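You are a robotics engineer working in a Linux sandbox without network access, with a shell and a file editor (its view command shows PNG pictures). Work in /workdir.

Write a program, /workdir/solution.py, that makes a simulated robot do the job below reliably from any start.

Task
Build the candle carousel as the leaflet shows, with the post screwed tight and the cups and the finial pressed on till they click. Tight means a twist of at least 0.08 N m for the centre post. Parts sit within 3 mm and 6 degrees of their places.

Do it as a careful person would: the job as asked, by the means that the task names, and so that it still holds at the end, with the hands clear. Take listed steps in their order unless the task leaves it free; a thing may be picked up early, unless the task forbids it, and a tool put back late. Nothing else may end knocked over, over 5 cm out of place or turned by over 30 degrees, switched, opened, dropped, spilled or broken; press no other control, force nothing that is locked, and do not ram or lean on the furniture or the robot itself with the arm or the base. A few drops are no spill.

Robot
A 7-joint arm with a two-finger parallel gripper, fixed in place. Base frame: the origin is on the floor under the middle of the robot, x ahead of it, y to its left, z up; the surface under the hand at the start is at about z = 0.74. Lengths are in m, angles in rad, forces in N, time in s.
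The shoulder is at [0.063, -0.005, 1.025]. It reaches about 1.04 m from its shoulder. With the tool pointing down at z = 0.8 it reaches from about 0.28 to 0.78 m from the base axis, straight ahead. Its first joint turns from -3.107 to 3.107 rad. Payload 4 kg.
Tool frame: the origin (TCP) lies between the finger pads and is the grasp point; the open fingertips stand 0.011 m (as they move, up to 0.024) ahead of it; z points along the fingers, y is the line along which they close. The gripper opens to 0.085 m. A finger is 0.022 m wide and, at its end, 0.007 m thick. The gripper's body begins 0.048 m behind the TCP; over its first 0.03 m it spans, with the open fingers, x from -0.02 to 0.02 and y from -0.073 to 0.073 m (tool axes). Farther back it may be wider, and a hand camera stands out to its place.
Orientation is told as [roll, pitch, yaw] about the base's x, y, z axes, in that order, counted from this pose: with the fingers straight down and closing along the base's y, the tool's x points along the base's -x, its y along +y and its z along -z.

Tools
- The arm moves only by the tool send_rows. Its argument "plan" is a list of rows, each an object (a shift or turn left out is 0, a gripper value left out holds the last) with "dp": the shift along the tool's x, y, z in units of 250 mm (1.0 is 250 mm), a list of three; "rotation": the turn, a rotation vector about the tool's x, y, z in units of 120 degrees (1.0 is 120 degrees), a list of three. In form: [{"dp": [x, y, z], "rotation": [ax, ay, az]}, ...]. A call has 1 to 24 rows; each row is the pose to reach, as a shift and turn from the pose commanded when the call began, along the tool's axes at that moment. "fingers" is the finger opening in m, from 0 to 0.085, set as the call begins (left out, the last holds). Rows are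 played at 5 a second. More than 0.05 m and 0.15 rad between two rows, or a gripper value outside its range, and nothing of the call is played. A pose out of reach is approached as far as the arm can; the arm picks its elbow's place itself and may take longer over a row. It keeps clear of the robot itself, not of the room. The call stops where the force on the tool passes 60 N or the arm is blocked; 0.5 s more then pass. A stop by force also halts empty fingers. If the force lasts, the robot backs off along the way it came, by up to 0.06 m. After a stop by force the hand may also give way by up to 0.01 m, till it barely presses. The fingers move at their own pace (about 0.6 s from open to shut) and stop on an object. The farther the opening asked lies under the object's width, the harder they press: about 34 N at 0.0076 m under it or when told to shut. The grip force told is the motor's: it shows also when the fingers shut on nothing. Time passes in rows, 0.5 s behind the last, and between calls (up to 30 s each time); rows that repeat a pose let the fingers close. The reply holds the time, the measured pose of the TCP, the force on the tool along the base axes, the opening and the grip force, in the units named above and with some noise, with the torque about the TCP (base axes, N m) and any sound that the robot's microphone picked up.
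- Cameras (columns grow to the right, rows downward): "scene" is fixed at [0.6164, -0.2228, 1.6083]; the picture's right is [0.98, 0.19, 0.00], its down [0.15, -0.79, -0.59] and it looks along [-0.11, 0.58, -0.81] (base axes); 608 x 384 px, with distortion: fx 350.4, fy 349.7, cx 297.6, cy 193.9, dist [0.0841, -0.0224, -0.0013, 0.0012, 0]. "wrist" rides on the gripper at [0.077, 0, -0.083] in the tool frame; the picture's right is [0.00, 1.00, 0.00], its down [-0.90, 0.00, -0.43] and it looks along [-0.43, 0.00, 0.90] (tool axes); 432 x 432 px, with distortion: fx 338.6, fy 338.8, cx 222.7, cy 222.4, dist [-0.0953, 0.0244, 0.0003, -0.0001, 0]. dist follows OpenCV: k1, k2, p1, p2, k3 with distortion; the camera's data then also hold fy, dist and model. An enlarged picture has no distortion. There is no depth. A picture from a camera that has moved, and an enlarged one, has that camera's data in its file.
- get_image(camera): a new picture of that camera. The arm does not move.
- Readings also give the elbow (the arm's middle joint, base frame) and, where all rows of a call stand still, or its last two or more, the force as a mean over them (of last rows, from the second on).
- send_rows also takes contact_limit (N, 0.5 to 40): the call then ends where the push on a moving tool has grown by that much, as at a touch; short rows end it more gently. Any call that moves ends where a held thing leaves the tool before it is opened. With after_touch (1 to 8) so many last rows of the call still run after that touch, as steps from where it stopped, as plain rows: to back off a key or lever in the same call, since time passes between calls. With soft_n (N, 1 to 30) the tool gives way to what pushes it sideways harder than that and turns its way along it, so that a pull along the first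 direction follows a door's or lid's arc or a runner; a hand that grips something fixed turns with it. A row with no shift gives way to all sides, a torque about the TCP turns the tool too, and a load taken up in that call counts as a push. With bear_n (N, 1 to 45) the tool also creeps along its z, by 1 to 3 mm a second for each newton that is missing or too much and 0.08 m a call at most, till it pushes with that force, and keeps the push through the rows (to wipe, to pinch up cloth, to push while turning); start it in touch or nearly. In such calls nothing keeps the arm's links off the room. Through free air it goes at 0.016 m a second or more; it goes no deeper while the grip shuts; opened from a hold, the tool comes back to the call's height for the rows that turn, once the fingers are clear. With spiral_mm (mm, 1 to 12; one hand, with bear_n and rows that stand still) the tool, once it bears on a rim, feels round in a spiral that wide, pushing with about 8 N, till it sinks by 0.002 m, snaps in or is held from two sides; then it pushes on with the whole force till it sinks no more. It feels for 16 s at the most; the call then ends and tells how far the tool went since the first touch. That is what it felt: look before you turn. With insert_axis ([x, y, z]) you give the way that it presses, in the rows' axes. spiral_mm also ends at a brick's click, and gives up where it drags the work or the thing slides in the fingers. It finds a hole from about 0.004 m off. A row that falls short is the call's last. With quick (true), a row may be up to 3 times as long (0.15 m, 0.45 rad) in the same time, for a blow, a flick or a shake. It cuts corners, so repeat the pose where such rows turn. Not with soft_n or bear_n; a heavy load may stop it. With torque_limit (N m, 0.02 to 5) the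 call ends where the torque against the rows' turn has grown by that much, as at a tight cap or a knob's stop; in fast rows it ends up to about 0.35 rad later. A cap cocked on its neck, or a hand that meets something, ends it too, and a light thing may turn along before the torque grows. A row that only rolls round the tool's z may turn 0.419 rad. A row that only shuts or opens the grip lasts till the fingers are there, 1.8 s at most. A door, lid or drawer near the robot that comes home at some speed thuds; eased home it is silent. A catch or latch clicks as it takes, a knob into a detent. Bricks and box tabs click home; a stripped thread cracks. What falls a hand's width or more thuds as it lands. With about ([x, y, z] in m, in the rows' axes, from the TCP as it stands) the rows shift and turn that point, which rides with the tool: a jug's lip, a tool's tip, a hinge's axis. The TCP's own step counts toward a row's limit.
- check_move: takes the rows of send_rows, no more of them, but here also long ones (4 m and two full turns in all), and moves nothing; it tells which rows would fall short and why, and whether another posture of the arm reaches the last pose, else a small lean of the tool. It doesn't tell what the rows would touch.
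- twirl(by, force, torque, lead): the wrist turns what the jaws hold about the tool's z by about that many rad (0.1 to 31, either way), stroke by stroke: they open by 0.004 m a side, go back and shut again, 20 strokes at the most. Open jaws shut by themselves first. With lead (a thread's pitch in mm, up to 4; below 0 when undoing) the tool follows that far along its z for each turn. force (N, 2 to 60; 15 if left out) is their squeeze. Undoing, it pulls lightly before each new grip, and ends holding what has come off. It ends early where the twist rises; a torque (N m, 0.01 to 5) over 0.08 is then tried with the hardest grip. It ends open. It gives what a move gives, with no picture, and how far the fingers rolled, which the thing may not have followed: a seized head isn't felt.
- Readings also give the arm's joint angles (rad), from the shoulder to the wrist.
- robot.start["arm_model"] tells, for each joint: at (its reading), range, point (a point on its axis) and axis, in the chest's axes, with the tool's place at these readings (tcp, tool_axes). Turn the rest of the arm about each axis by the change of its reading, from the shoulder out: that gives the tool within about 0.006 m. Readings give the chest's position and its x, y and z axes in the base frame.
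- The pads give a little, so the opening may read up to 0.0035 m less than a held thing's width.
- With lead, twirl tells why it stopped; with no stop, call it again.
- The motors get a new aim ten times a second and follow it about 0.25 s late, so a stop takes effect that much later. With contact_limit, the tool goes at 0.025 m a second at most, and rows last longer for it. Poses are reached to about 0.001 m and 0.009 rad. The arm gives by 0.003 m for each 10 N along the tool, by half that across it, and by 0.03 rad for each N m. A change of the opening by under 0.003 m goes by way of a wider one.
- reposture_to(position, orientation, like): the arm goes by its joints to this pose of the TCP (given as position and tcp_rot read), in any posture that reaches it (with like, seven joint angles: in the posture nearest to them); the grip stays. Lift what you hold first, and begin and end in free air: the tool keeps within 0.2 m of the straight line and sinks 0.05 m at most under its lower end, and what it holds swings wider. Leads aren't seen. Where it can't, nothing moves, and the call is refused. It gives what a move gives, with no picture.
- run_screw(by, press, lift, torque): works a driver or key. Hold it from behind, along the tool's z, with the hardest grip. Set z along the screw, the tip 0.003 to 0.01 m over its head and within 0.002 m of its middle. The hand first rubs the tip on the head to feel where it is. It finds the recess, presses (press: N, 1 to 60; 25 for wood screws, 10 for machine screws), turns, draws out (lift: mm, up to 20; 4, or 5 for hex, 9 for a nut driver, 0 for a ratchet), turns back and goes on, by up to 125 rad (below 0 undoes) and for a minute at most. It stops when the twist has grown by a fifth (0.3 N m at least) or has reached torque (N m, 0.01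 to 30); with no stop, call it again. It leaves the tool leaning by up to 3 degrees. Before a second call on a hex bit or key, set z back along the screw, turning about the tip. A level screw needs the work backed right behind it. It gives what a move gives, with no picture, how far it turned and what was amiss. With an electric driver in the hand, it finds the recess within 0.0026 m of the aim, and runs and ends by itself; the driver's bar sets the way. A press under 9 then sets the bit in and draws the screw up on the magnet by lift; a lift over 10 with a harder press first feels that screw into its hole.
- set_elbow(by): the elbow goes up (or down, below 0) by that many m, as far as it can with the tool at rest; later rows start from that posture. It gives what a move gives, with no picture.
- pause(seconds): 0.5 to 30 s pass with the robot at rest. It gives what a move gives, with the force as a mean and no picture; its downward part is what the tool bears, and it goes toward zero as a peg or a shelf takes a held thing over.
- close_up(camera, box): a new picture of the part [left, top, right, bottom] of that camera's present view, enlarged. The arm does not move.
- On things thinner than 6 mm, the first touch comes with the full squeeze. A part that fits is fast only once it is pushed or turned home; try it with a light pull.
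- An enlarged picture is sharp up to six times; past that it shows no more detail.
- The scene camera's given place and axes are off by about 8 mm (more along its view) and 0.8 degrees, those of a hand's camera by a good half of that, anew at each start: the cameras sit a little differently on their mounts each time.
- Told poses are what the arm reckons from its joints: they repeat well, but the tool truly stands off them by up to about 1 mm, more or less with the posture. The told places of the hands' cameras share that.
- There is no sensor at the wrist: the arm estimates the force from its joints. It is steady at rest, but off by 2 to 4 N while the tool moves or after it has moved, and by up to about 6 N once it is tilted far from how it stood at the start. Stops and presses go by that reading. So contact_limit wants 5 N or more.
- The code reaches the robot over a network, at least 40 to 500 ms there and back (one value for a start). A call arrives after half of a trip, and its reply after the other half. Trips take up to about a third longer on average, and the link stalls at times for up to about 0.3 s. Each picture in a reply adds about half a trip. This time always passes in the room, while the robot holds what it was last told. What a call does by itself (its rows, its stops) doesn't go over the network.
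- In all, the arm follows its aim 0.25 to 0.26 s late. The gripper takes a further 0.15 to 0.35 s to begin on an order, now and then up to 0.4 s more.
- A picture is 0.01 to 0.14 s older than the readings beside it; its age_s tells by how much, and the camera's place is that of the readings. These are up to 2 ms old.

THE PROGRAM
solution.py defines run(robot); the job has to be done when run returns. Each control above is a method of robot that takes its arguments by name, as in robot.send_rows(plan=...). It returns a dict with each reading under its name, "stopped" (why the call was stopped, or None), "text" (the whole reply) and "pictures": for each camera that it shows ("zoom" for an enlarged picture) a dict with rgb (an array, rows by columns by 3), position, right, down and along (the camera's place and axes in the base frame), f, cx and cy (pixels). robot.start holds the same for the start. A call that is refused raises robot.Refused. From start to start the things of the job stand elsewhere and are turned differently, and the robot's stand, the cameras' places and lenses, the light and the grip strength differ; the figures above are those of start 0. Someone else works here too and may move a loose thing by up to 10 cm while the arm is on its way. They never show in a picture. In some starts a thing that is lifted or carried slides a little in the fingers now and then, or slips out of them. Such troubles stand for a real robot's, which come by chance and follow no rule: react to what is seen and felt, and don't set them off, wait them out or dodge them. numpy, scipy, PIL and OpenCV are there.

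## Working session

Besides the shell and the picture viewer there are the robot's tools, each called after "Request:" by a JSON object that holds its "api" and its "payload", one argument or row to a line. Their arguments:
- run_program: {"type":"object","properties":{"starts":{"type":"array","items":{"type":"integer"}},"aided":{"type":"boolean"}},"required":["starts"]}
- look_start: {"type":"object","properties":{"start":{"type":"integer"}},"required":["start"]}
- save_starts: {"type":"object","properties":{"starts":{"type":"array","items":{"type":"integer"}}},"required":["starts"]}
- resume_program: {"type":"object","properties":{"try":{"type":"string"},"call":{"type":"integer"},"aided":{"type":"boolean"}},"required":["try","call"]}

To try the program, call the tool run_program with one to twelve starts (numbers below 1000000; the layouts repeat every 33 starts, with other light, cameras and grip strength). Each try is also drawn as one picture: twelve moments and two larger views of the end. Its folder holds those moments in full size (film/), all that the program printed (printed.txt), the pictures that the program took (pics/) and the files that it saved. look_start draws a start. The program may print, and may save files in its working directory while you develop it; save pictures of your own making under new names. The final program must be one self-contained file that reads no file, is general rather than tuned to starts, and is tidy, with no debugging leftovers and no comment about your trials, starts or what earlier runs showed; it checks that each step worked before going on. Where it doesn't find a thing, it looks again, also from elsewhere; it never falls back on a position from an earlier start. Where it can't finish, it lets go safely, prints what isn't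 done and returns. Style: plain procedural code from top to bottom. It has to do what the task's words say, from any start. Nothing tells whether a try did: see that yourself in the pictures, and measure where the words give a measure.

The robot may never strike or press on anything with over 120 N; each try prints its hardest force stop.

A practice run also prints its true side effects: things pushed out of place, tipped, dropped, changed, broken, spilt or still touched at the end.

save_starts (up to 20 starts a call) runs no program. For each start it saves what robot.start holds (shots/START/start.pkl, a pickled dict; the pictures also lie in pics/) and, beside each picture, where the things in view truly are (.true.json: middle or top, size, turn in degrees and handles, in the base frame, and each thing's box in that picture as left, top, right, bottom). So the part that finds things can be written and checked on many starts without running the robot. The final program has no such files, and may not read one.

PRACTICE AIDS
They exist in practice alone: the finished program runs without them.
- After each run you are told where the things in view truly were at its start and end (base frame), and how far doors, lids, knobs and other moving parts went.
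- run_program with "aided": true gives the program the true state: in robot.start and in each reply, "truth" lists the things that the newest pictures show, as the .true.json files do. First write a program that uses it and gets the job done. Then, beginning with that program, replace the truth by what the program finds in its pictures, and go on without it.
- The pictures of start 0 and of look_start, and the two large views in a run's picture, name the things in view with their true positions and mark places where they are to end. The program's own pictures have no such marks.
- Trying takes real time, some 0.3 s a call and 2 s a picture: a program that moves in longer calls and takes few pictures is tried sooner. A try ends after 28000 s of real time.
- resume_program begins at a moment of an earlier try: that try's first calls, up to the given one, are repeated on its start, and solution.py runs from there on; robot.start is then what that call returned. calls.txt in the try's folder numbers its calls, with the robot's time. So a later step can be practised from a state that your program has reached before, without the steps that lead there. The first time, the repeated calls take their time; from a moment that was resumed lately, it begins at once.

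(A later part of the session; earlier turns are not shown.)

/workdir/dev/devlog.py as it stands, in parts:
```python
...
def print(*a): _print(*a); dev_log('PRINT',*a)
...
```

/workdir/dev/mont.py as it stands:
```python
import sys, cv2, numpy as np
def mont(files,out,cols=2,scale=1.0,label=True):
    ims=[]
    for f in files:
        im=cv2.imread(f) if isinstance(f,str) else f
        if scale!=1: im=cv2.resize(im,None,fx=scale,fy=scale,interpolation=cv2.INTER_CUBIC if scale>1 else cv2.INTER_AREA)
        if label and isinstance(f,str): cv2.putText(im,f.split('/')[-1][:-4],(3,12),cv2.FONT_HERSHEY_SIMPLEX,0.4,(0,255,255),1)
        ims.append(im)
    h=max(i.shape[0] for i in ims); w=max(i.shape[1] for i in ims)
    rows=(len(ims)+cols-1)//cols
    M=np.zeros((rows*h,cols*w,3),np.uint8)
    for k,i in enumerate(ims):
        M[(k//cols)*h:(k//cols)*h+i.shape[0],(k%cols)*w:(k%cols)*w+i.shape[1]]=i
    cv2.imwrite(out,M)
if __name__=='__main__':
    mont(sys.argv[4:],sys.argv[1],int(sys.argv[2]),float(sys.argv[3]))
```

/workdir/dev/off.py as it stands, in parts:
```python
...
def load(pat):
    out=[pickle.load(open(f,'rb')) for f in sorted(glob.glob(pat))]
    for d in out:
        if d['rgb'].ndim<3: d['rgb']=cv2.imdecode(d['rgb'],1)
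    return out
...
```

```bash
cd /workdir; sed -n 340,670p dev/src/5_build.py
```

```text
# ---------------------------------------------------------------- building in

def measure_held():
    """Looks how the part sits in the fingers now, and tells whether it could be made out.

    One picture tells its distance poorly, so a small shift is taken for a slide straight down.
    """
    part = held_part()[0]
    kind, pivot = part['kind'], pinch_on(part, world['p'], world['R'])
    view = look(middle_of(part) - 0.004 * UP, size_of(kind) + 0.014)
    axes, reach = hand_axes(heading_of(world['R']), 0), max(0.002, size_of(kind) / 15)
    guesses = [nudged(part, -down * UP, swing * axes[:, 1], pivot)
               for swing in (0, -0.15, 0.15, -0.3, 0.3) for down in (0, 0.004, 0.008, 0.013, -0.005)]
    fit = best_fit(guesses, [view], [0.003, 0.0003, 0.005, 0.01, 0.1, 0.1], axes, pivot, reach)
    dev_show('in hand', [view], [fit], part)  #D
    aside = (point_on(fit, pivot) - point_on(part, pivot)) * (1, 1, 0)
    if np.linalg.norm(aside) < (0.003 if kind == 'post' else 0.002):
        fit = dict(refine(nudged(fit, -aside), [view], [1e-6, 0.0003, 0.005, 0.01, 0.1, 0.1], axes, pivot, 0.002),
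                   match=fit['match'])
        dev_show('locked', [view], [fit], part)  #D
    twist = np.linalg.norm(turn_vector(part['R'].T @ fit['R'])) if kind == 'fan' else slant_of(part['R'].T @ fit['R'])
    if fit['match'] > 0.45 and (np.linalg.norm(fit['p'] - part['p']) > 0.001 or twist > 0.035):
        world['held'] = in_hand(fit, world['p'], world['R'])
        dev_slid(fit, part, pivot)  #D
    return fit['match'] > 0.45


def fit_fan(view, fan, sway):
    return refine(fan, [view], [0.0005, 0.0005, 0.0002, sway, sway, 0.2], pivot=0.0205, reach=0.005,
                  others=built('finial') + built('drop') + held_part())


def set_fan(p, R):
    """Notes the fan's pose, and moves the finial and the hung drops along."""
    built('fan')[0].update(p=p, R=R)
    for thing in built('finial') + built('drop'):
        thing.update(seat_of(thing['kind'], thing['slot']))


def find_fan():
    """Looks from above which way the fan stands on its needle, and in which rings the drops hang."""
    fan = built('fan')[0]
    for view in views_round(fan['p'], 0.12, 0.26):
        brass, teal = colour_evidence('fan', view, held_part()), colour_evidence('drop', view, held_part())
        guesses = [dict(fan, R=turn(UP * yaw)) for yaw in np.radians(np.arange(0, 120, 5))]
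        guesses = sorted(guesses, key=lambda guess: -best_overlap(guess, view, brass, 0)[0])[:4]
        fit = max((fit_fan(view, guess, 0.05) for guess in guesses), key=lambda fit: fit['match'])
        dev_show('find fan', [view], [fit], fan)  #D
        if fit['match'] > 0.6:
            scores = []
            for k in range(3):
                set_fan(fit['p'], fit['R'] @ turn(UP * k * THIRD))
                scores.append(sum(best_overlap(drop, view, teal, 8)[0] for drop in built('drop')))
            set_fan(fit['p'], fit['R'] @ turn(UP * np.argmax(scores) * THIRD))
            return
    raise Mishap('the fan is not to be seen on its needle')


def measure_fan():
    """Looks how the fan has turned and tipped on its needle."""
    fan = built('fan')[0]
    view = look(fan['p'], 0.11)
    guesses = [nudged(fan, twist=UP * yaw) for yaw in (0, -0.08, 0.08)]
    fit = max((fit_fan(view, guess, 0.05) for guess in guesses), key=lambda fit: fit['match'])
    dev_show('fan', [view], [fit], fan)  #D
    if fit['match'] > 0.6:
        set_fan(fit['p'], fit['R'])
    else:
        find_fan()


def measure_seat(kind, slot):
    """Looks at the part that the held one is to sit on."""
    if kind in ('finial', 'drop'):
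        measure_fan()
        return
    base = built('cup')[slot] if kind == 'tealight' else built('foot')[0]
    view = look(middle_of(base), size_of(base['kind']) + 0.015)
    guesses = [base] + [nudged(base, 0.004 * level(k * np.pi / 3)) for k in range(6) if kind == 'tealight']
    fit = refit_level(guesses, view, all_but(base))
    dev_show('seat', [view], [fit], base)  #D
    if fit['match'] < 0.45:
        raise Mishap('the carousel is not where it was')
    base.update(p=np.r_[fit['p'][:2], base['p'][2]], R=turn(UP * yaw_of(fit['R'])))


def hover(kind, slot, height):
    """Brings the held part to a height over its first touch with the seat."""
    merit, p, R = best_placing(world['held'], slot)
    dev_log('  placing', merit, 'roll', wrist_roll(p, R), 'tilt', np.arcsin(R[2, 0]))  #D
    if merit < -0.5:
        raise BadGrip(f'the {kind} cannot be built in as it is held')
    p = p + PARTS[kind]['travel'] * UP
    if height > 0.03 or not lined_up(p, R):
        travel(p + 0.04 * UP, R)
    if height < 0.03:
        move(p + height * UP, R, 0.015)


def line_up(kind, slot):
    """Brings the held part just over its seat, looking at both on the way down, and gives the seat."""
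    for height in (0.04, 0.010):
        hover(kind, slot, height)
        if not measure_held():
            raise BadGrip(f'the {kind} has shifted too far in the fingers')
        measure_seat(kind, slot)
    hover(kind, slot, 0.004)
    seat = seat_of(kind, slot)
    centre_over(seat['p'], world['held']['p'])
    return seat


def gap_over(seat):
    return held_part()[0]['p'][2] - seat['p'][2]


def lower(seat, beyond, limit, step=0.002):
    """Lowers the held part toward a little beyond its seat, till the force rises by the limit."""
    reading = shift(-(gap_over(seat) + beyond) * UP, step, contact_limit=limit)
    dev_log('  lowered: gap', gap_over(seat) * 1e3, 'off', (held_part()[0]['p'] - seat['p'])[:2] * 1e3, 'F', reading['ft_force'])  #D
    return reading


def feel_in(force):
    """Lets the arm feel round for the hole."""
    down = (-UP @ world['aim'][1]).tolist()
    return play([world['aim']] * 2, bear_n=force, spiral_mm=3, insert_axis=down)


def let_go():
    """Opens the fingers round the held part, and gives the part as it stood."""
    part = held_part()[0]
    world['held'] = None
    set_fingers(part['gape'])
    return part


def press_on(seat, search):
    """Presses a cup or the finial on till it clicks."""
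    lower(seat, 0.006, 15, 0.001)
    if search and not world['fast'] and gap_over(seat) > 0.005:
        shift(0.010 * UP)
        feel_in(16)
    if seat['kind'] == 'finial' and not world['fast'] and gap_over(seat) < 0.005:
        lower(seat, 0.005, 10, 0.001)
    return world['fast'] or seat['kind'] == 'cup' and gap_over(seat) < 0.005


def press_home(seat):
    """Presses on a cup's floor with the shut fingertips, which also sets it level."""
    R = world['aim'][1]
    tips = np.array([np.clip(-0.03 * R[2, 0], -0.005, 0.005), 0, fingertip(0.0)])
    p = seat['p'] + 0.016 * UP - R @ tips
    set_fingers(0.0)
    move(p + 0.012 * UP, R, 0.015)
    shift(-0.03 * UP, 0.0015, contact_limit=22)
    if not world['fast']:
        shift(-0.01 * UP, 0.001, contact_limit=12)
    dev_log('  thumb', (world['p'] - p) * 1e3, world['reading']['ft_force'], world['fast'])  #D
    lift(0.06, fingers=0.025)
    set_fingers(PARTS['cup']['gape'])
    if not world['fast']:
        raise Mishap('the cup does not click')


def set_in(seat, search):
    """Lowers a tealight into its cup, or the fan onto the needle."""
    lower(seat, 0.001, 6)
    if 0.002 < gap_over(seat) < PARTS[seat['kind']]['travel'] - 0.003:
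        lower(seat, 0.001, 8)
    elif search and gap_over(seat) > 0.002:
        feel_in(9)
    return gap_over(seat) < 0.003


def hang_in(seat, _search):
    """Lowers a drop into its ring, and steers the ring to midway between two tealights."""
    for depth in (0.0, 0.022):
        if depth and shift(-depth * UP, 0.003, contact_limit=6)['stopped']:
            return False
        view = look(seat['p'] + 0.045 * UP, 0.04)
        fit = fit_fan(view, built('fan')[0], 0.02)
        dev_show('ring', [view], [fit], built('fan')[0])  #D
        if fit['match'] < 0.45:
            return False
        set_fan(fit['p'], fit['R'])
        seat = seat_of('drop', seat['slot'])
        dev_log('  ring off', (held_part()[0]['p'] - seat['p'])[:2] * 1e3)  #D
        if apart(held_part()[0]['p'], seat['p']) > 0.003:
            return False
        centre_over(seat['p'], world['held']['p'])
    steer_fan()
    tips = world['p'][2] + hand_corners(world['R'], PARTS['drop']['gape'])[0, ..., 2].min()
    short = np.clip(PARTS['drop']['travel'] - (tips - held_part()[0]['p'][2]), 0, 0.008)
    lower(seat, -short, 6, 0.003)
    return gap_over(seat) < short + 0.003


def steer_fan():
    """Turns the fan, by the drop that is held in one of its rings, to stand as the leaflet shows."""
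    wanted = seat_of('fan', 0)
    spoke = (held_part()[0]['p'] - wanted['p']) * (1, 1, 0)
    angle = wrap(yaw_of(wanted['R']) - np.arctan2(spoke[1], spoke[0]), THIRD)
    dev_log('  steer', np.degrees(angle))  #D
    if abs(angle) > 0.015:
        p, R = world['aim']
        shares = np.linspace(0, 1, 3 + int(abs(angle) / 0.04))[1:]
        play([(p + turn(UP * angle * s) @ spoke - spoke, R) for s in shares], contact_limit=8)
        fan = built('fan')[0]
        set_fan(fan['p'], turn(UP * angle) @ fan['R'])


def screw_in(seat, search):
    """Stands the post on the stud, takes it along the tool's axis if it is not, and screws it tight."""
    lower(seat, 0.0, 6)
    if search and gap_over(seat) > 0.007:
        feel_in(9)
    if gap_over(seat) > 0.007:
        return False
    held = world['held']
    if np.hypot(*held['p'][:2]) > 0.0015 or held['R'][2, 2] > -np.cos(0.02):
        regrip_post(seat)
    for _ in range(6):
        reading = note(world['robot'].twirl(by=31, force=15, torque=0.12, lead=1.0))
        if 'torque asked' in (reading['stopped'] or ''):
            world['fast'] = True
            return True
    let_go()
    raise Mishap('the post does not come tight')


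def regrip_post(seat):
    """Lets the post stand on the stud and takes it again, along the tool's axis."""
    post = let_go()
    heading = heading_of(world['R'])
    move(*grip_pose(seat, heading, 0), contact_limit=9)
    view = look(middle_of(post), 0.08)
    fit = refine(post, [view], [0.0003, 0.0003, 0.001, 0.1, 0.1, 0.01], pivot=0.004, reach=0.008)
    dev_show('standing post', [view], [fit], post)  #D
    p, R = grip_pose(dict(seat, p=np.r_[seat['p'][:2], fit['p'][2]]), heading, 0)
    move(p, R)
    centre_over(p)
    if not close_on(fit, post['width'], post['gape']):
        raise Mishap('the fingers missed the post')


def seen_on(seat, views, highest=0.003):
    """The part as the first of the views shows it on its seat, or None if none of them does."""
    kind = seat['kind']
    guesses = [nudged(seat, height * UP) for height in (0, -0.002, 0.002, -0.005, 0.005, 0.008)]
    others = [thing for thing in world['built'] if thing is not seat]
    sag = 0.007 if kind == 'drop' else 0.003
    for view in views:
        fit = best_fit(guesses, [view], [0.002, 0.002, 0.002, 0.03, 0.03, 0.1], reach=max(0.002, size_of(kind) / 15),
                       others=others)
        fit['score'] = best_overlap(fit, view, colour_evidence(kind, view, []), 0)[0]
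        dev_show('seated', [view], [fit], seat)  #D
        if (fit['match'] > 0.6 and fit['score'] > 0.15 and apart(middle_of(fit), seat['p']) < 0.003
                and -sag < fit['p'][2] - seat['p'][2] < max(sag, highest)):
            return fit
    return None


def views_of(thing):
    """Pictures of a thing: from here, then from other sides, each taken only when it is asked for."""
    size = size_of(thing['kind'])
    yield look(middle_of(thing), size + 0.012)
    yield from views_round(middle_of(thing), size + 0.012, 0.18 + size)


def check_seated(seat):
    """Looks whether a part sits, and then counts it as built."""
    fit = seen_on(seat, views_of(seat), 0.0015 if seat['kind'] in ('post', 'cup') else 0.0025)
    if not fit or slant_of(fit['R']) > 0.1:
        raise Mishap(f'the {seat["kind"]} does not sit in its place')
    world['built'].append(dict(seat, R=fit['R']) if seat['kind'] == 'fan' else seat)


def build_in(kind, slot):
    """Fetches a part, puts it in its place and checks that it sits."""
    world['fast'] = False
    if not world['held']:
        fetch(kind, slot)
    part = PARTS[kind]
    put_in = {'post': screw_in, 'cup': press_on, 'finial': press_on, 'drop': hang_in}.get(kind, set_in)
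    for attempt in range(4):
        seat = line_up(kind, slot)
        world['fast'] = False
        if put_in(seat, attempt > 0):
            break
        dev_log('PRINT retry', kind)  #D
        shift((part['travel'] + 0.02 - gap_over(seat)) * UP, 0.005)
    else:
        raise BadGrip(f'the {kind} does not go in')
    if kind == 'fan':
        seat['R'] = held_part()[0]['R']
    let_go()
    lift(part['height'] - part['tips'] + 0.03)
    if kind == 'cup':
        press_home(seat)
    check_seated(seat_of(kind, slot) if kind == 'drop' else seat)


def draw_foot_near():
    """Slides the foot a little toward the robot, by a peg, if the post could not be screwed in upright."""
    foot = built('foot')[0]
    excess = apart(foot['p'], SHOULDER) - 0.675
    if excess < 0.01:
        return
    inward = bearing(foot['p']) + np.pi
    points = obstacles(foot)
    ways = [level(inward + angle) * min(excess / np.cos(angle), 0.045) for angle in (0, 0.3, -0.3, 0.6, -0.6)]
    way = max(ways, key=lambda way: min(apart(points.T, foot['p'] + way).min(), 0.105))
    spokes = [foot['R'] @ level(slot * THIRD) for slot in range(3)]
    p = foot['p'] + PEG_CIRCLE * max(spokes, key=lambda spoke: spoke @ way) + (0.017 + fingertip(0.008)) * UP
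    R = hand_axes(bearing(p) + np.pi / 2, 0)
    travel(p + 0.04 * UP, R, fingers=0.03)
    move(p + 0.012 * UP, R)
    if not move(p, R, 0.003, contact_limit=9)['stopped'] and set_fingers(0.0) > 0.004:
        shift(way, 0.004)
        foot['p'] = foot['p'] + way
    set_fingers(0.03)
    shift(0.04 * UP)
    find_carousel()
```

```bash
cd /workdir; ls runs/033_start83 | head -30; grep -n -i -E "twirl|rolled|torque" runs/033_start83/log.txt | cut -c1-400 | head -20; grep -n -i -E "twirl|rolled|torque" runs/033_start84/log.txt | cut -c1-400 | head -20
```

```text
calls.txt
film
film.png
first.pkl
log.txt
pics
printed.txt
solution.py
state_22.pkl
state_66.pkl
v000.pkl
v000_survey.jpg
v001.pkl
v001_survey.jpg
v002.pkl
v002_survey.jpg
v003.pkl
v004.pkl
v005.pkl
v006.pkl
v007.pkl
v008.pkl
v009.pkl
v009_wide.jpg
v010.pkl
v010_near.jpg
v011.pkl
v011_gripped.jpg
v012.pkl
v012_in_hand.jpg
46:[143 c46]   >> fingers rolled: 16.755 | strokes: 6 w 0.0194 g 0.0000 q [ 1.03  0.74  0.99  1.76 -0.71  1.05 -3.06]
47:[213 c47]   >> fingers rolled: 12.566 | strokes: 6 w 0.0194 g 0.1000 q [ 1.03  0.74  0.98  1.76 -0.71  1.03 -3.06]
48:[286 c48]   >> fingers rolled: 12.566 | strokes: 5 w 0.0194 g 0.1000 q [ 1.04  0.74  0.99  1.77 -0.72  1.03 -3.06]
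49:[349 c49]   >> fingers rolled: 8.063 | strokes: 5 w 0.0194 g 0.0000 q [ 0.7   0.58  0.41  1.75 -0.28  0.86 -1.5 ]
50:[417 c50]   >> fingers rolled: 11.362 | strokes: 6 w 0.0194 g 0.1000 q [ 1.07  0.78  1.07  1.76 -0.77  1.08 -3.06]
51:[488 c51]   >> fingers rolled: 12.566 | strokes: 5 w 0.0194 g 0.1000 q [ 1.06  0.77  1.05  1.77 -0.76  1.07 -3.06]
44:[130 c39]   >> fingers rolled: 13.788 | strokes: 5 w 0.0192 g 0.0000 q [ 1.13  0.79  0.66  1.43 -0.52  1.09 -3.02]
45:[199 c40]   >> fingers rolled: 11.868 | strokes: 6 w 0.0192 g 0.0000 q [ 1.05  0.75  0.5   1.43 -0.4   1.04 -2.42]
46:[266 c41]   >> fingers rolled: 7.121 | strokes: 7 w 0.0192 g 0.2000 q [ 0.71  0.73 -0.1   1.41  0.06  0.99 -0.44]
47:[328 c42]   >> fingers rolled: 7.156 | strokes: 6 w 0.0192 g 0.0000 q [ 1.4   1.38  1.82  1.44 -1.42  1.84 -3.07]
48:[343 c43]   >> fingers rolled: 0.0 | strokes: 0 | stopped: the grip shut on nothing w 0.0000 g 17.3000 q [ 1.4   1.08  1.36  1.45 -1.06  1.44 -0.05]
49:[345 c44]   >> fingers rolled: 0.0 | strokes: 0 | stopped: the jaws are shut, and hold nothing w 0.0000 g 18.3000 q [ 1.4   1.08  1.36  1.45 -1.06  1.44 -0.05]
```

```bash
cd /workdir; grep -h -E "fingers rolled" runs/03[13]_*/log.txt runs/025_*/log.txt | cut -c1-300 | head -70; echo; sed -n 25,50p runs/033_start83/log.txt | cut -c1-260
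```

```text
[140 c46]   >> fingers rolled: 16.057 | strokes: 6 w 0.0191 g 0.0000 q [ 0.88  1.04  0.47  0.8  -0.41  1.36 -2.81]
[215 c47]   >> fingers rolled: 10.612 | strokes: 7 w 0.0191 g 0.0000 q [ 0.75  1.03  0.08  0.76 -0.08  1.35 -1.  ]
[264 c48]   >> fingers rolled: 3.124 | strokes: 7 | stopped: it turns too hard, or the strokes slip, at about 0.11 N m w 0.0191 g 0.1000 q [ 0.78  1.03  0.2   0.79 -0.2   1.33 -1.62]
[307 c49]   >> fingers rolled: 3.264 | strokes: 5 | stopped: the twist at the wrist rose to the torque asked for w 0.0191 g 0.0000 q [ 0.58  1.07 -0.46  0.76  0.39  1.37  1.68]
[136 c47]   >> fingers rolled: 14.312 | strokes: 6 w 0.0189 g 0.0000 q [ 0.61  0.7   1.21  2.   -0.79  1.02 -3.06]
[199 c48]   >> fingers rolled: 10.559 | strokes: 6 | stopped: the twist at the wrist rose to the torque asked for w 0.0189 g 0.0000 q [ 0.13  0.46  0.41  1.98 -0.27  0.76 -0.82]
[161 c39]   >> fingers rolled: 17.104 | strokes: 6 w 0.0189 g 0.1000 q [ 0.94  0.79  0.71  1.45 -0.55  1.11 -3.04]
[212 c40]   >> fingers rolled: 7.854 | strokes: 5 | stopped: the twist at the wrist rose to the torque asked for w 0.0189 g 0.1000 q [ 0.62  0.71  0.12  1.44 -0.09  1.   -0.99]
[130 c40]   >> fingers rolled: 17.628 | strokes: 6 w 0.0192 g 0.0000 q [ 0.93  0.96  0.49  0.98 -0.42  1.28 -2.78]
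[181 c41]   >> fingers rolled: 7.662 | strokes: 5 | stopped: the twist at the wrist rose to the torque asked for w 0.0192 g 0.0000 q [ 0.71  0.94 -0.04  0.96  0.04  1.24 -0.49]
[131 c39]   >> fingers rolled: 17.628 | strokes: 6 w 0.0192 g 0.0000 q [ 0.95  0.89  0.6   1.19 -0.49  1.19 -2.84]
[180 c40]   >> fingers rolled: 7.418 | strokes: 5 | stopped: the twist at the wrist rose to the torque asked for w 0.0192 g 0.0000 q [ 0.62  0.84 -0.12  1.17  0.1   1.13 -0.21]
[143 c39]   >> fingers rolled: 17.977 | strokes: 6 w 0.0191 g 0.1000 q [ 1.03  0.57  1.17  2.15 -0.7   0.88 -3.06]
[191 c40]   >> fingers rolled: 6.685 | strokes: 5 | stopped: the twist at the wrist rose to the torque asked for w 0.0187 g 0.1000 q [ 0.71  0.4   0.65  2.14 -0.35  0.71 -1.2 ]
[135 c47]   >> fingers rolled: 14.661 | strokes: 6 w 0.0188 g 0.2000 q [ 0.84  0.81  0.69  1.39 -0.54  1.11 -3.02]
[197 c48]   >> fingers rolled: 10.105 | strokes: 6 | stopped: the twist at the wrist rose to the torque asked for w 0.0188 g 0.0000 q [ 0.42  0.74 -0.1   1.38  0.09  1.   -0.21]
[152 c49]   >> fingers rolled: 17.977 | strokes: 6 w 0.0191 g 0.1000 q [ 0.53  0.73  0.93  1.71 -0.68  1.04 -2.85]
[224 c50]   >> fingers rolled: 11.589 | strokes: 6 w 0.0191 g 0.1000 q [ 0.39  0.66  0.67  1.7  -0.5   0.95 -2.03]
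[291 c51]   >> fingers rolled: 8.727 | strokes: 7 w 0.0191 g 0.0000 q [ 0.26  0.62  0.47  1.7  -0.36  0.91 -1.41]
[354 c52]   >> fingers rolled: 8.168 | strokes: 7 w 0.0191 g 0.1000 q [-0.04  0.58  0.01  1.68 -0.02  0.87  0.38]
[430 c53]   >> fingers rolled: 11.414 | strokes: 7 | stopped: the twist at the wrist rose to the torque asked for w 0.0191 g 0.1000 q [ 0.14  0.6   0.28  1.68 -0.21  0.9  -0.71]
[152 c49]   >> fingers rolled: 17.104 | strokes: 6 w 0.0189 g 0.1000 q [ 1.16  0.75  0.77  1.57 -0.58  1.05 -3.03]
[203 c50]   >> fingers rolled: 7.871 | strokes: 5 | stopped: the twist at the wrist rose to the torque asked for w 0.0189 g 0.2000 q [ 0.78  0.66  0.11  1.55 -0.08  0.94 -0.98]
[167 c57]   >> fingers rolled: 16.93 | strokes: 6 w 0.0192 g 0.1000 q [ 0.99  0.8   0.73  1.44 -0.56  1.12 -3.  ]
[221 c58]   >> fingers rolled: 8.727 | strokes: 5 | stopped: it turns too hard, or the strokes slip, at about 0.12 N m w 0.0192 g 0.1000 q [ 0.96  0.79  0.66  1.44 -0.51  1.09 -2.76]
[270 c59]   >> fingers rolled: 3.526 | strokes: 5 | stopped: the twist at the wrist rose to the torque asked for w 0.0192 g 0.0000 q [ 0.64  0.72  0.07  1.42 -0.05  1.   -0.81]
[144 c47]   >> fingers rolled: 14.661 | strokes: 6 w 0.0192 g 0.1000 q [ 0.74  0.9   1.62  2.19 -0.97  1.24 -3.06]
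[216 c48]   >> fingers rolled: 10.297 | strokes: 7 | stopped: the twist at the wrist rose to the torque asked for w 0.0192 g 0.0000 q [ 0.38  0.4   0.8   2.19 -0.45  0.72 -0.86]
[163 c55]   >> fingers rolled: 15.708 | strokes: 6 w 0.0188 g 0.0000 q [ 0.87  1.08  0.41  0.68 -0.37  1.42 -2.83]
[215 c56]   >> fingers rolled: 8.762 | strokes: 5 | stopped: the twist at the wrist rose to the torque asked for w 0.0188 g 0.0000 q [ 0.81  1.07  0.21  0.68 -0.2   1.4  -1.79]
[160 c46]   >> fingers rolled: 16.755 | strokes: 6 w 0.0189 g 0.1000 q [ 1.24  0.79  0.64  1.42 -0.5   1.09 -2.92]
[211 c47]   >> fingers rolled: 7.854 | strokes: 5 | stopped: the twist at the wrist rose to the torque asked for w 0.0189 g 0.0000 q [ 0.94  0.73  0.08  1.39 -0.05  1.01 -1.07]
[145 c43]   >> fingers rolled: 14.661 | strokes: 6 w 0.0187 g 0.1000 q [ 0.86  0.94  1.69  2.23 -0.99  1.28 -3.05]
[208 c44]   >> fingers rolled: 10.105 | strokes: 6 | stopped: the twist at the wrist rose to the torque asked for w 0.0187 g 0.0000 q [ 0.5   0.38  0.81  2.21 -0.43  0.71 -0.63]
[142 c47]   >> fingers rolled: 16.232 | strokes: 6 w 0.0191 g 0.1000 q [ 0.8   0.84  0.79  1.39 -0.62  1.15 -2.9 ]
[193 c48]   >> fingers rolled: 8.762 | strokes: 5 | stopped: the twist at the wrist rose to the torque asked for w 0.0191 g 0.0000 q [ 0.58  0.76  0.36  1.38 -0.28  1.05 -1.5 ]
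[131 c41]   >> fingers rolled: 14.661 | strokes: 6 w 0.0192 g 0.1000 q [ 0.73  0.88  1.6   2.19 -0.96  1.22 -3.06]
[202 c42]   >> fingers rolled: 10.35 | strokes: 7 | stopped: the twist at the wrist rose to the torque asked for w 0.0192 g 0.1000 q [ 0.36  0.4   0.78  2.18 -0.45  0.73 -0.91]
[129 c39]   >> fingers rolled: 14.312 | strokes: 6 w 0.0189 g 0.1000 q [ 0.63  0.7   1.22  2.01 -0.8   1.01 -3.06]
[192 c40]   >> fingers rolled: 10.559 | strokes: 6 | stopped: the twist at the wrist rose to the torque asked for w 0.0189 g 0.1000 q [ 0.15  0.45  0.43  1.99 -0.26  0.75 -0.83]
[135 c40]   >> fingers rolled: 17.802 | strokes: 6 w 0.0192 g 0.1000 q [ 0.99  0.9   0.68  1.19 -0.56  1.21 -3.  ]
[194 c41]   >> fingers rolled: 7.226 | strokes: 6 | stopped: the twist at the wrist rose to the torque asked for w 0.0192 g 0.2000 q [ 0.68  0.84  0.01  1.17 -0.01  1.13 -0.61]
[140 c47]   >> fingers rolled: 14.137 | strokes: 6 w 0.0193 g 0.1000 q [ 0.59  0.74  1.04  1.69 -0.71  1.11 -3.06]
[205 c48]   >> fingers rolled: 10.751 | strokes: 6 | stopped: the twist at the wrist rose to the torque asked for w 0.0193 g 0.0000 q [ 0.2   0.57  0.37  1.67 -0.26  0.94 -1.05]
[134 c47]   >> fingers rolled: 14.312 | strokes: 6 w 0.0192 g 0.2000 q [ 1.51  0.75  0.64  1.5  -0.49  1.04 -3.06]
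[206 c48]   >> fingers rolled: 10.804 | strokes: 7 | stopped: the twist at the wrist rose to the torque asked for w 0.0192 g 0.0000 q [ 1.11  0.7  -0.04  1.47  0.03  0.98 -0.92]
[143 c46]   >> fingers rolled: 16.755 | strokes: 6 w 0.0194 g 0.0000 q [ 1.03  0.74  0.99  1.76 -0.71  1.05 -3.06]
[213 c47]   >> fingers rolled: 12.566 | strokes: 6 w 0.0194 g 0.1000 q [ 1.03  0.74  0.98  1.76 -0.71  1.03 -3.06]
[286 c48]   >> fingers rolled: 12.566 | strokes: 5 w 0.0194 g 0.1000 q [ 1.04  0.74  0.99  1.77 -0.72  1.03 -3.06]
[349 c49]   >> fingers rolled: 8.063 | strokes: 5 w 0.0194 g 0.0000 q [ 0.7   0.58  0.41  1.75 -0.28  0.86 -1.5 ]
[417 c50]   >> fingers rolled: 11.362 | strokes: 6 w 0.0194 g 0.1000 q [ 1.07  0.78  1.07  1.76 -0.77  1.08 -3.06]
[488 c51]   >> fingers rolled: 12.566 | strokes: 5 w 0.0194 g 0.1000 q [ 1.06  0.77  1.05  1.77 -0.76  1.07 -3.06]
[130 c39]   >> fingers rolled: 13.788 | strokes: 5 w 0.0192 g 0.0000 q [ 1.13  0.79  0.66  1.43 -0.52  1.09 -3.02]
[199 c40]   >> fingers rolled: 11.868 | strokes: 6 w 0.0192 g 0.0000 q [ 1.05  0.75  0.5   1.43 -0.4   1.04 -2.42]
[266 c41]   >> fingers rolled: 7.121 | strokes: 7 w 0.0192 g 0.2000 q [ 0.71  0.73 -0.1   1.41  0.06  0.99 -0.44]
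[328 c42]   >> fingers rolled: 7.156 | strokes: 6 w 0.0192 g 0.0000 q [ 1.4   1.38  1.82  1.44 -1.42  1.84 -3.07]
[343 c43]   >> fingers rolled: 0.0 | strokes: 0 | stopped: the grip shut on nothing w 0.0000 g 17.3000 q [ 1.4   1.08  1.36  1.45 -1.06  1.44 -0.05]
[345 c44]   >> fingers rolled: 0.0 | strokes: 0 | stopped: the jaws are shut, and hold nothing w 0.0000 g 18.3000 q [ 1.4   1.08  1.36  1.45 -1.06  1.44 -0.05]
[352 c126]   >> fingers rolled: 14.661 | strokes: 6 w 0.0188 g 0.1000 q [ 0.84  0.91  0.61  1.14 -0.5   1.22 -2.8 ]
[414 c127]   >> fingers rolled: 10.105 | strokes: 6 | stopped: the twist at the wrist rose to the torque asked for w 0.0192 g 0.1000 q [ 0.51  0.87 -0.13  1.12  0.11  1.14 -0.03]
[160 c48]   >> fingers rolled: 16.755 | strokes: 6 w 0.0189 g 0.0000 q [ 1.25  0.79  0.65  1.41 -0.51  1.09 -2.93]
[211 c49]   >> fingers rolled: 7.854 | strokes: 5 | stopped: the twist at the wrist rose to the torque asked for w 0.0189 g 0.1000 q [ 0.95  0.73  0.09  1.39 -0.07  1.01 -1.1 ]
[136 c40]   >> fingers rolled: 14.661 | strokes: 6 w 0.0189 g 0.0000 q [ 0.85  0.95  1.69  2.22 -1.    1.3  -3.06]
[199 c41]   >> fingers rolled: 10.105 | strokes: 6 | stopped: the twist at the wrist rose to the torque asked for w 0.0192 g 0.0000 q [ 0.51  0.4   0.85  2.21 -0.48  0.72 -0.64]
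[149 c48]   >> fingers rolled: 16.232 | strokes: 6 w 0.0192 g 0.1000 q [ 0.78  0.84  0.77  1.39 -0.6   1.15 -2.93]
[222 c49]   >> fingers rolled: 11.729 | strokes: 6 w 0.0192 g 0.1000 q [ 0.67  0.78  0.54  1.39 -0.44  1.08 -2.2 ]
[284 c50]   >> fingers rolled: 5.48 | strokes: 7 | stopped: the twist at the wrist rose to the torque asked for w 0.0192 g 0.0000 q [ 0.44  0.74  0.11  1.36 -0.09  1.04 -0.75]
[134 c43]   >> fingers rolled: 14.661 | strokes: 6 w 0.0191 g 0.1000 q [ 0.74  0.89  1.62  2.2  -0.97  1.23 -3.06]
[197 c44]   >> fingers rolled: 10.105 | strokes: 6 | stopped: the twist at the wrist rose to the torque asked for w 0.0191 g 0.0000 q [ 0.34  0.38  0.74  2.19 -0.41  0.71 -0.58]
[134 c46]   >> stops so far: 1 | fingers rolled: 14.312 | strokes: 6 w 0.0192 g 0.1000 q [ 1.52  0.75  0.65  1.5  -0.5   1.05 -3.06]

[56 c26]   v10 near post [833.5 208.7 752. ] yaw -0.0 slant 0.1 sc 0.87 m 0.96 |T d [1.4 0.6 0. ] yaw -48.0 tilt 0 moved [-0.15  0.31 -0.  ] 0.1deg
[56 c26]   free z 0.5924 post
[57 c27]   centred [ 0.53 -0.3 ]
[62 c30]   v11 gripped post [833.6 209.1 752. ] yaw -0.0 slant 0.2 sc 0.87 m 0.93 |T d [1.4 0.8 0. ] yaw -48.0 tilt 0 moved [ 0.34 -0.16 -0.  ] 0.1deg
[62 c30]   held [-41.24   0.32  98.92] [ 0.43 -0.01 -0.9 ]
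[64 c31]   placing 0.0152 roll 1.5171 tilt 0.4447
[68 c33]   v12 in hand post [479.3 188.3 807.9] yaw 0.8 slant 0.2 sc 0.00 m 0.91 |T d [ 1.6  0.4 -1.1] yaw -48.0 tilt 0 moved [-0.07 -0.27  0.36] 0.2deg
[68 c33]   v12 locked post [479.3 188.4 808. ] yaw 0.8 slant 0.2 sc 0.00 m 0.91 |T d [ 1.6  0.4 -1. ] yaw -48.0 tilt 0 moved [-0.07 -0.28  0.34] 0.2deg
[68 c34]   v13 seat foot [480.  188.6 740.8] yaw 16.1 slant 0.0 sc 0.00 m 0.96 |T d [1.  0.6 0.8] yaw 46.0 tilt 0 moved [ 0.11 -0.02 -0.06] 0.0deg
[68 c34]   placing 0.0152 roll 1.5170 tilt 0.4447
[70 c36]   v14 in hand post [479.2 188.5 777.5] yaw 0.8 slant 0.2 sc 0.00 m 0.91 |T d [ 1.5  0.5 -1.5] yaw -48.0 tilt 0 moved [-0.12 -0.32  0.24] 0.2deg
[70 c36]   v14 locked post [479.1 188.5 777.5] yaw 0.8 slant 0.3 sc 0.00 m 0.91 |T d [ 1.5  0.5 -1.5] yaw -48.0 tilt 0 moved [-0.1  -0.38  0.17] 0.2deg
[70 c37]   v15 seat foot [480.2 188.8 740.9] yaw 16.1 slant 0.0 sc 0.00 m 0.90 |T d [1.2 0.8 0.9] yaw 46.0 tilt 0 moved [ 0.24  0.03 -0.07] 0.0deg
[70 c37]   placing 0.0152 roll 1.5166 tilt 0.4447
[71 c38]   centred [-0.19  0.06]
[74 c39]   >> stopped in row 9: touch w 0.0118 g 22.9000 q [-0.02  0.45 -0.33  2.13 -0.52  0.26  1.13]
[74 c39]   lowered: gap 2.8069 off [ 0.22 -0.14] F [-2.1, -0.3, 0.9]
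[77 c42]   v16 standing post post [480.  188.8 759.2] yaw 0.8 slant 0.4 sc 0.00 m 0.97 |T d [ 0.7  0.4 -0.8] yaw -48.0 tilt 0 moved [-0.12 -0.36  0.38] 0.5deg
[78 c43]   centred [-0.27 -0.32]
[80 c45]   v17 gripped post [480.1 188.9 759.2] yaw 0.8 slant 0.4 sc 0.00 m 0.98 |T d [ 0.8  0.4 -0.8] yaw -48.0 tilt 0 moved [ 0.14 -0.03  0.  ] 0.1deg
[80 c45]   held [ -0.58  -0.47 104.94] [-0.01  0.   -1.  ]
[143 c46]   >> fingers rolled: 16.755 | strokes: 6 w 0.0194 g 0.0000 q [ 1.03  0.74  0.99  1.76 -0.71  1.05 -3.06]
[213 c47]   >> fingers rolled: 12.566 | strokes: 6 w 0.0194 g 0.1000 q [ 1.03  0.74  0.98  1.76 -0.71  1.03 -3.06]
[286 c48]   >> fingers rolled: 12.566 | strokes: 5 w 0.0194 g 0.1000 q [ 1.04  0.74  0.99  1.77 -0.72  1.03 -3.06]
[349 c49]   >> fingers rolled: 8.063 | strokes: 5 w 0.0194 g 0.0000 q [ 0.7   0.58  0.41  1.75 -0.28  0.86 -1.5 ]
[417 c50]   >> fingers rolled: 11.362 | strokes: 6 w 0.0194 g 0.1000 q [ 1.07  0.78  1.07  1.76 -0.77  1.08 -3.06]
```

```bash
cd /workdir; cat runs/033_start82/log.txt | cut -c1-260 | head -70; head -30 runs/033_start82/calls.txt | cut -c1-200
```

```text
[3 c2] ELBOW -0.2137 [ 2.16 -0.73  1.37  1.49  0.74  1.76  2.46] [ 459.3   -27.18 1095.08]
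[5 c3]   >> out of reach, approached as far as the arm can: row 1 w 0.0852 g 0.1000 q [ 2.27 -0.31  2.11  1.49  0.27  1.49  2.98]
[5 c3] ELBOW now -0.0778 [ 2.27 -0.31  2.11  1.49  0.27  1.49  2.98] [ 459.    -26.98 1095.08]
[17 c9]   >> out of reach, approached as far as the arm can: row 7 (row 7: joint 1 at its end (1 is at the shoulder); short by 0.012 m and 0.017 rad) w 0.0852 g 0.0000 q [ 3.06 -0.26  1.55  1.65  0.44  0.97 -0.35]
[17 c10] survey 0.0287 1.2800 leaflet (array([0.66, 0.42, 0.74]), np.float64(0.8726646259971648)) missing []
[17 c10]     foot [500.5 278.8 740.1] yaw 101.0 slant 0.0 sc 0.97 m 1.00 |T d [-2.5  0.8  0.1] yaw 131.0 tilt 0
[17 c10]     fan [794.9 125.8 760.3] yaw 95.1 slant 0.1 sc 0.70 m 0.98 |T d [ 9.9 10.8 -0.7] yaw -55.0 tilt 0
[17 c10]     post [706.1 253.6 752. ] yaw -0.0 slant 0.1 sc 0.78 m 0.96 |T d [-2.9  2.7 -0. ] yaw -55.0 tilt 0
[17 c10]     cup [239.6 406.3 740. ] yaw 0.0 slant 0.0 sc 0.94 m 0.86 |T d [-2.4  0.3  0. ] yaw -30.0 tilt 0
[17 c10]     cup [495.  468.9 740. ] yaw -0.0 slant 0.0 sc 0.86 m 0.93 |T d [-3.   0.9  0. ] yaw 126.0 tilt 0
[17 c10]     cup [174.9 318.  740. ] yaw -0.0 slant 0.0 sc 0.89 m 0.84 |T d [-2.1 -0.   0. ] yaw -103.0 tilt 0
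[17 c10]     tealight [415.3 563.8 740. ] yaw -0.0 slant 0.0 sc 0.89 m 1.00 |T d [-3.7 -0.2 -0. ] yaw 24.0 tilt 0
[17 c10]     tealight [352.6 528.4 740. ] yaw 0.0 slant 0.0 sc 0.87 m 1.00 |T d [-1.4 -0.6 -0. ] yaw 151.0 tilt 0
[17 c10]     tealight [303.8 597.1 740. ] yaw -0.0 slant 0.0 sc 0.86 m 1.00 |T d [-1.2 -1.9 -0. ] yaw -133.0 tilt 0
[17 c10]     drop [570.5  60.9 746. ] yaw 0.0 slant 0.0 sc 0.60 m 1.00 |T d [-2.5  1.9  0.5] yaw -18.0 tilt 0
[17 c10]     drop [529.   74.6 746. ] yaw 0.0 slant 0.0 sc 0.63 m 0.88 |T d [-1.   1.6  0.5] yaw -18.0 tilt 0
[17 c10]     drop [614.1  46.7 746. ] yaw -0.0 slant 0.0 sc 0.47 m 1.00 |T d [-1.9  2.7 -0.5] yaw -18.0 tilt 2
[17 c10]     finial [719.7 -77.  740. ] yaw 0.0 slant 0.0 sc 0.63 m 0.94 |T d [-1.3  3.  -0. ] yaw 141.0 tilt 0
[17 c10]   righted way
[23 c11]   >> out of reach, approached as far as the arm can: row 1 (row 1: joint 1 at its end (1 is at the shoulder); short by 0.018 m and 0.122 rad) w 0.0852 g 0.0000 q [ 3.06 -0.2   1.63  1.64  0.33  0.95 -0.25]
[23 c11] PRINT Trying again: the arm did not get where it was sent
[26 c15]   >> out of reach, approached as far as the arm can: row 1 (row 1: joint 1 at its end (1 is at the shoulder); short by 0.013 m and 0.017 rad) w 0.0852 g 0.0000 q [ 3.06 -0.16  1.64  1.62  0.27  0.96 -0.2 ]
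[32 c20] survey 0.0287 1.2800 leaflet (array([0.66, 0.42, 0.74]), np.float64(0.8726646259971648)) missing ['drop']
[32 c20]     foot [501.  278.8 740.1] yaw 100.8 slant 0.0 sc 0.98 m 1.00 |T d [-2.   0.8  0.1] yaw 131.0 tilt 0
[32 c20]     fan [792.3 125.1 760.4] yaw 92.9 slant 0.0 sc 0.67 m 0.68 |T d [ 7.3 10.2 -0.6] yaw -55.0 tilt 0
[32 c20]     post [706.5 253.7 752. ] yaw -0.0 slant 0.2 sc 0.79 m 0.96 |T d [-2.6  2.8 -0. ] yaw -55.0 tilt 0
[32 c20]     cup [239.6 405.9 740. ] yaw -0.0 slant 0.0 sc 0.94 m 0.90 |T d [-2.4 -0.1  0. ] yaw -30.0 tilt 0
[32 c20]     cup [176.4 318.1 740. ] yaw 0.0 slant 0.0 sc 0.84 m 0.96 |T d [-0.6  0.1 -0. ] yaw -103.0 tilt 0
[32 c20]     cup [494.9 468.6 740. ] yaw 0.0 slant 0.0 sc 0.86 m 0.90 |T d [-3.1  0.6  0. ] yaw 126.0 tilt 0
[32 c20]     tealight [415.2 563.5 740. ] yaw -0.0 slant 0.0 sc 0.88 m 1.00 |T d [-3.8 -0.5 -0. ] yaw 24.0 tilt 0
[32 c20]     tealight [352.9 528.1 740. ] yaw -0.0 slant 0.0 sc 0.87 m 1.00 |T d [-1.1 -0.9 -0. ] yaw 151.0 tilt 0
[32 c20]     tealight [304.2 596.8 740. ] yaw 0.0 slant 0.0 sc 0.86 m 1.00 |T d [-0.8 -2.2 -0. ] yaw -133.0 tilt 0
[32 c20]     drop [571.   61.1 746. ] yaw -0.0 slant 0.0 sc 0.62 m 0.92 |T d [-2.   2.1  0.5] yaw -18.0 tilt 0
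[32 c20]     drop [529.1  74.3 746. ] yaw -0.0 slant 0.0 sc 0.62 m 0.88 |T d [-0.9  1.3  0.5] yaw -18.0 tilt 0
[32 c20]     finial [719.5 -77.2 740. ] yaw 0.0 slant 0.0 sc 0.63 m 0.83 |T d [-1.5  2.8 -0. ] yaw 141.0 tilt 0
[46 c27]   >> out of reach, approached as far as the arm can: row 3 (row 3: the arm would meet the robot's body; short by 0.02 m and 0.052 rad) w 0.0852 g 0.1000 q [ 3.06  0.1   2.    1.76 -0.15  1.13  0.2 ]
[46 c27] PRINT Trying again: the arm did not get where it was sent
[48 c30]   >> out of reach, approached as far as the arm can: row 1 (row 1: the arm would meet the robot's body; short by 0.029 m and 0.0 rad) w 0.0852 g 0.0000 q [ 3.06  0.1   2.    1.76 -0.15  1.13  0.2 ]
[50 c31]   >> out of reach, approached as far as the arm can: row 3 (row 3: joint 1 at its end (1 is at the shoulder); short by 0.016 m and 0.035 rad) w 0.0852 g 0.1000 q [ 3.08 -0.17  1.67  1.64  0.25  0.98 -0.19]
[56 c36] survey 0.0287 1.2800 leaflet (array([0.66, 0.42, 0.74]), np.float64(0.8726646259971648)) missing ['drop']
[56 c36]     foot [500.6 278.8 740.1] yaw 101.2 slant 0.0 sc 0.97 m 1.00 |T d [-2.4  0.8  0.1] yaw 131.0 tilt 0
[56 c36]     fan [794.9 125.4 760.3] yaw 95.0 slant 0.1 sc 0.69 m 0.96 |T d [ 9.9 10.4 -0.7] yaw -55.0 tilt 0
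[56 c36]     post [706.2 253.7 752. ] yaw -0.0 slant 0.1 sc 0.77 m 0.98 |T d [-2.9  2.8 -0. ] yaw -55.0 tilt 0
[56 c36]     cup [239.2 406.3 740. ] yaw -0.0 slant 0.0 sc 0.94 m 0.86 |T d [-2.8  0.3  0. ] yaw -30.0 tilt 0
[56 c36]     cup [176.1 318.1 740. ] yaw 0.0 slant 0.0 sc 0.82 m 0.96 |T d [-0.9  0.1 -0. ] yaw -103.0 tilt 0
[56 c36]     cup [494.7 468.9 740. ] yaw -0.0 slant 0.0 sc 0.87 m 0.88 |T d [-3.3  0.9  0. ] yaw 126.0 tilt 0
[56 c36]     tealight [414.9 563.7 740. ] yaw 0.0 slant 0.0 sc 0.90 m 1.00 |T d [-4.1 -0.3 -0. ] yaw 24.0 tilt 0
[56 c36]     tealight [301.2 598.6 740. ] yaw 0.0 slant 0.0 sc 0.87 m 1.00 |T d [-3.8 -0.4 -0. ] yaw -133.0 tilt 0
[56 c36]     tealight [352.6 528.1 740. ] yaw 0.0 slant 0.0 sc 0.86 m 1.00 |T d [-1.4 -0.9 -0. ] yaw 151.0 tilt 0
[56 c36]     drop [529.2  74.4 746. ] yaw 0.0 slant 0.0 sc 0.65 m 0.88 |T d [-0.8  1.4  0.5] yaw -18.0 tilt 0
[56 c36]     drop [570.9  61.  746. ] yaw -0.0 slant 0.0 sc 0.61 m 0.92 |T d [-2.1  2.   0.5] yaw -18.0 tilt 0
[56 c36]     finial [719.6 -77.2 740. ] yaw 0.0 slant 0.0 sc 0.64 m 0.89 |T d [-1.4  2.8 -0. ] yaw 141.0 tilt 0
[71 c43]   >> out of reach, approached as far as the arm can: row 3 (row 3: the arm would meet the robot's body; short by 0.027 m and 0.07 rad) w 0.0852 g 0.1000 q [ 3.06  0.1   2.    1.76 -0.15  1.13  0.2 ]
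[71 c43] PRINT Trying again: the arm did not get where it was sent
[73 c46]   >> out of reach, approached as far as the arm can: row 1 (row 1: the arm would meet the robot's body; short by 0.03 m and 0.0 rad) w 0.0852 g 0.0000 q [ 3.06  0.1   2.    1.76 -0.15  1.13  0.2 ]
[75 c47]   >> out of reach, approached as far as the arm can: row 3 (row 3: joint 1 at its end (1 is at the shoulder); short by 0.013 m and 0.035 rad) w 0.0852 g 0.0000 q [ 3.06 -0.2   1.59  1.65  0.34  0.98 -0.27]
[81 c52] survey 0.0287 1.2800 leaflet (array([0.66, 0.42, 0.74]), np.float64(0.8726646259971648)) missing []
[81 c52]     foot [500.9 278.7 740.1] yaw 101.1 slant 0.0 sc 0.97 m 1.00 |T d [-2.1  0.7  0.1] yaw 131.0 tilt 0
[81 c52]     fan [794.7 125.5 760.3] yaw 95.1 slant 0.1 sc 0.70 m 0.98 |T d [ 9.7 10.5 -0.7] yaw -55.0 tilt 0
[81 c52]     post [706.6 253.5 752. ] yaw 0.0 slant 0.1 sc 0.77 m 0.96 |T d [-2.5  2.7 -0. ] yaw -55.0 tilt 0
[81 c52]     cup [494.8 469.  740. ] yaw -0.0 slant 0.0 sc 0.86 m 0.98 |T d [-3.2  1.   0. ] yaw 126.0 tilt 0
[81 c52]     cup [239.3 406.4 740. ] yaw -0.0 slant 0.0 sc 0.95 m 0.83 |T d [-2.7  0.4  0. ] yaw -30.0 tilt 0
[81 c52]     cup [174.6 318.1 740. ] yaw 0.0 slant 0.0 sc 0.88 m 0.84 |T d [-2.4  0.1  0. ] yaw -103.0 tilt 0
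[81 c52]     tealight [415.  563.8 740. ] yaw -0.0 slant 0.0 sc 0.90 m 1.00 |T d [-4.  -0.2 -0. ] yaw 24.0 tilt 0
[81 c52]     tealight [352.9 528.  740. ] yaw -0.0 slant 0.0 sc 0.88 m 1.00 |T d [-1.1 -1.  -0. ] yaw 151.0 tilt 0
[81 c52]     tealight [301.2 598.7 740. ] yaw 0.0 slant 0.0 sc 0.86 m 1.00 |T d [-3.8 -0.3 -0. ] yaw -133.0 tilt 0
[81 c52]     drop [571.2  60.8 746. ] yaw 0.0 slant 0.0 sc 0.60 m 1.00 |T d [-1.8  1.8  0.5] yaw -18.0 tilt 0
[81 c52]     drop [529.1  74.4 746. ] yaw -0.0 slant 0.0 sc 0.66 m 0.88 |T d [-0.9  1.4  0.5] yaw -18.0 tilt 0
[81 c52]     drop [614.5  46.7 746. ] yaw -0.0 slant 0.0 sc 0.46 m 1.00 |T d [-1.5  2.7 -0.5] yaw -18.0 tilt 2
[81 c52]     finial [719.5 -77.2 740. ] yaw -0.0 slant 0.0 sc 0.61 m 0.94 |T d [-1.5  2.8 -0. ] yaw 141.0 tilt 0
1 1.3 s send_rows
2 2.6 s send_rows
3 4.9 s set_elbow
4 10.5 s send_rows
5 11.6 s send_rows
6 11.8 s close_up
7 14.4 s send_rows
8 14.6 s close_up
9 17.0 s send_rows
10 17.2 s close_up
11 22.8 s send_rows
12 23.0 s close_up
13 24.0 s send_rows
14 25.3 s send_rows
15 26.3 s send_rows
16 26.6 s close_up
17 29.2 s send_rows
18 29.4 s close_up
19 32.0 s send_rows
20 32.2 s close_up
21 38.3 s send_rows
22 38.5 s close_up
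23 40.8 s send_rows
24 41.0 s close_up
25 44.2 s send_rows
26 44.4 s close_up
27 46.4 s send_rows
28 46.6 s close_up
29 47.6 s send_rows
30 48.5 s send_rows
```

```bash
cd /workdir; cat dev/off.py; ls dev; ls runs/033_start82 | head -20; python3 -c "
import pickle,glob
d=pickle.load(open('runs/033_start82/first.pkl','rb')); print(type(d), d.keys() if hasattr(d,'keys') else len(d))
"; ls shots | head -50
```

```text
import sys,glob,pickle,json,time; sys.path.insert(0,'dev')
from mont import mont
for f in sorted(glob.glob('dev/src/*.py')): exec(compile(''.join('\n' if l.rstrip().endswith('#D') else l for l in open(f)),f,'exec'))
np.set_printoptions(precision=4,suppress=True,linewidth=170)
world.update({'skins':{},'lens error':np.zeros(6),'leaflet':None,'built':[],'loose':[],'held':None,'empty spots':[],'bumps':np.zeros((0,3)),'cover':np.zeros(table_grid().shape[:2],int)})
def load(pat):
    out=[pickle.load(open(f,'rb')) for f in sorted(glob.glob(pat))]
    for d in out:
        if d['rgb'].ndim<3: d['rgb']=cv2.imdecode(d['rgb'],1)
    return out
def V(p):
    if 'state' in p: world.update(p['state'])
    return hand_view(p,p['width'])
def pic(run,n): return load(f'runs/{run:03d}_*/v{n:03d}.pkl')[0]
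def draw(view,things,others=()):
    im=view['rgb'][:,:,::-1].astype(np.uint8).copy()
    for t in things:
        X,_=visible_edges(t,view,others)
        for u in project(view,X@t['R'].T+t['p']): cv2.circle(im,tuple(np.round(u*16).astype(int)),6,(0,255,0),-1,cv2.LINE_AA,4)
    return im
def show(t): return f"{t['kind']} {t['p']} yaw {np.degrees(yaw_of(t['R'])):.1f} slant {np.degrees(slant_of(t['R'])):.1f} score {t.get('score',0):.2f} match {t.get('match',0):.2f}"
def L(r,s,n): return load(f'runs/{r:03d}_start{s}/v{n:03d}.pkl')[0]
def ST(r,s,c):
    import re
    fs={int(re.search(r'state_(\d+)',f).group(1)):f for f in glob.glob(f'runs/{r:03d}_start{s}/state_*')}
    world.update(pickle.load(open(fs[max(k for k in fs if k<=c)],'rb')))
def ev3(ev): return np.dstack([ev*255]*3).astype(np.uint8)
build.py
cal.py
cal2.py
cal3.py
cal4.py
cal5.py
cal6.py
col.py
devlog.py
e1.py
e2.py
e3.py
e4.py
e5.py
e6.py
e7.py
ed.py
handpic.py
l.sh
lib0.py
lint.py
mont.py
off.py
p.sh
pk.py
resume.py
resume2.py
s.sh
show.py
slip.py
slip2.py
src
src_v15
src_v16
src_v17
src_v18
src_v19
src_v20
src_v21
src_v22
src_v23
t1.py
t2.py
t3.py
tab.py
vis0.py
calls.txt
film
film.png
first.pkl
log.txt
pics
printed.txt
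solution.py
v000.pkl
v000_survey.jpg
v001.pkl
v001_survey.jpg
v002.pkl
v002_survey.jpg
v003.pkl
v003_mishap.jpg
v004.pkl
v004_survey.jpg
v005.pkl
v005_survey.jpg
<class 'dict'> dict_keys(['scene', 'wrist'])
0
1
10
11
12
13
14
15
16
17
18
19
2
3
4
48
5
6
7
8
9
```

```bash
cd /workdir; cat dev/build.py; cat dev/devtools.py 2>/dev/null | head -150
```

```text
import sys,glob,re
mode=sys.argv[1] if len(sys.argv)>1 else 'dev'
s='\n\n\n'.join(open(f).read().strip('\n') for f in sorted(glob.glob('dev/src/*.py')))+'\n'
if mode=='final': s=''.join(l for l in s.splitlines(True) if not l.rstrip().endswith('#D'))
else: s+='\n\n'+open('dev/devlog.py').read()
for extra in sys.argv[2:]: s+='\n'+open(extra).read()
open('solution.py','w').write(s); compile(s,'solution.py','exec'); print(len(s.splitlines()),'lines')
```

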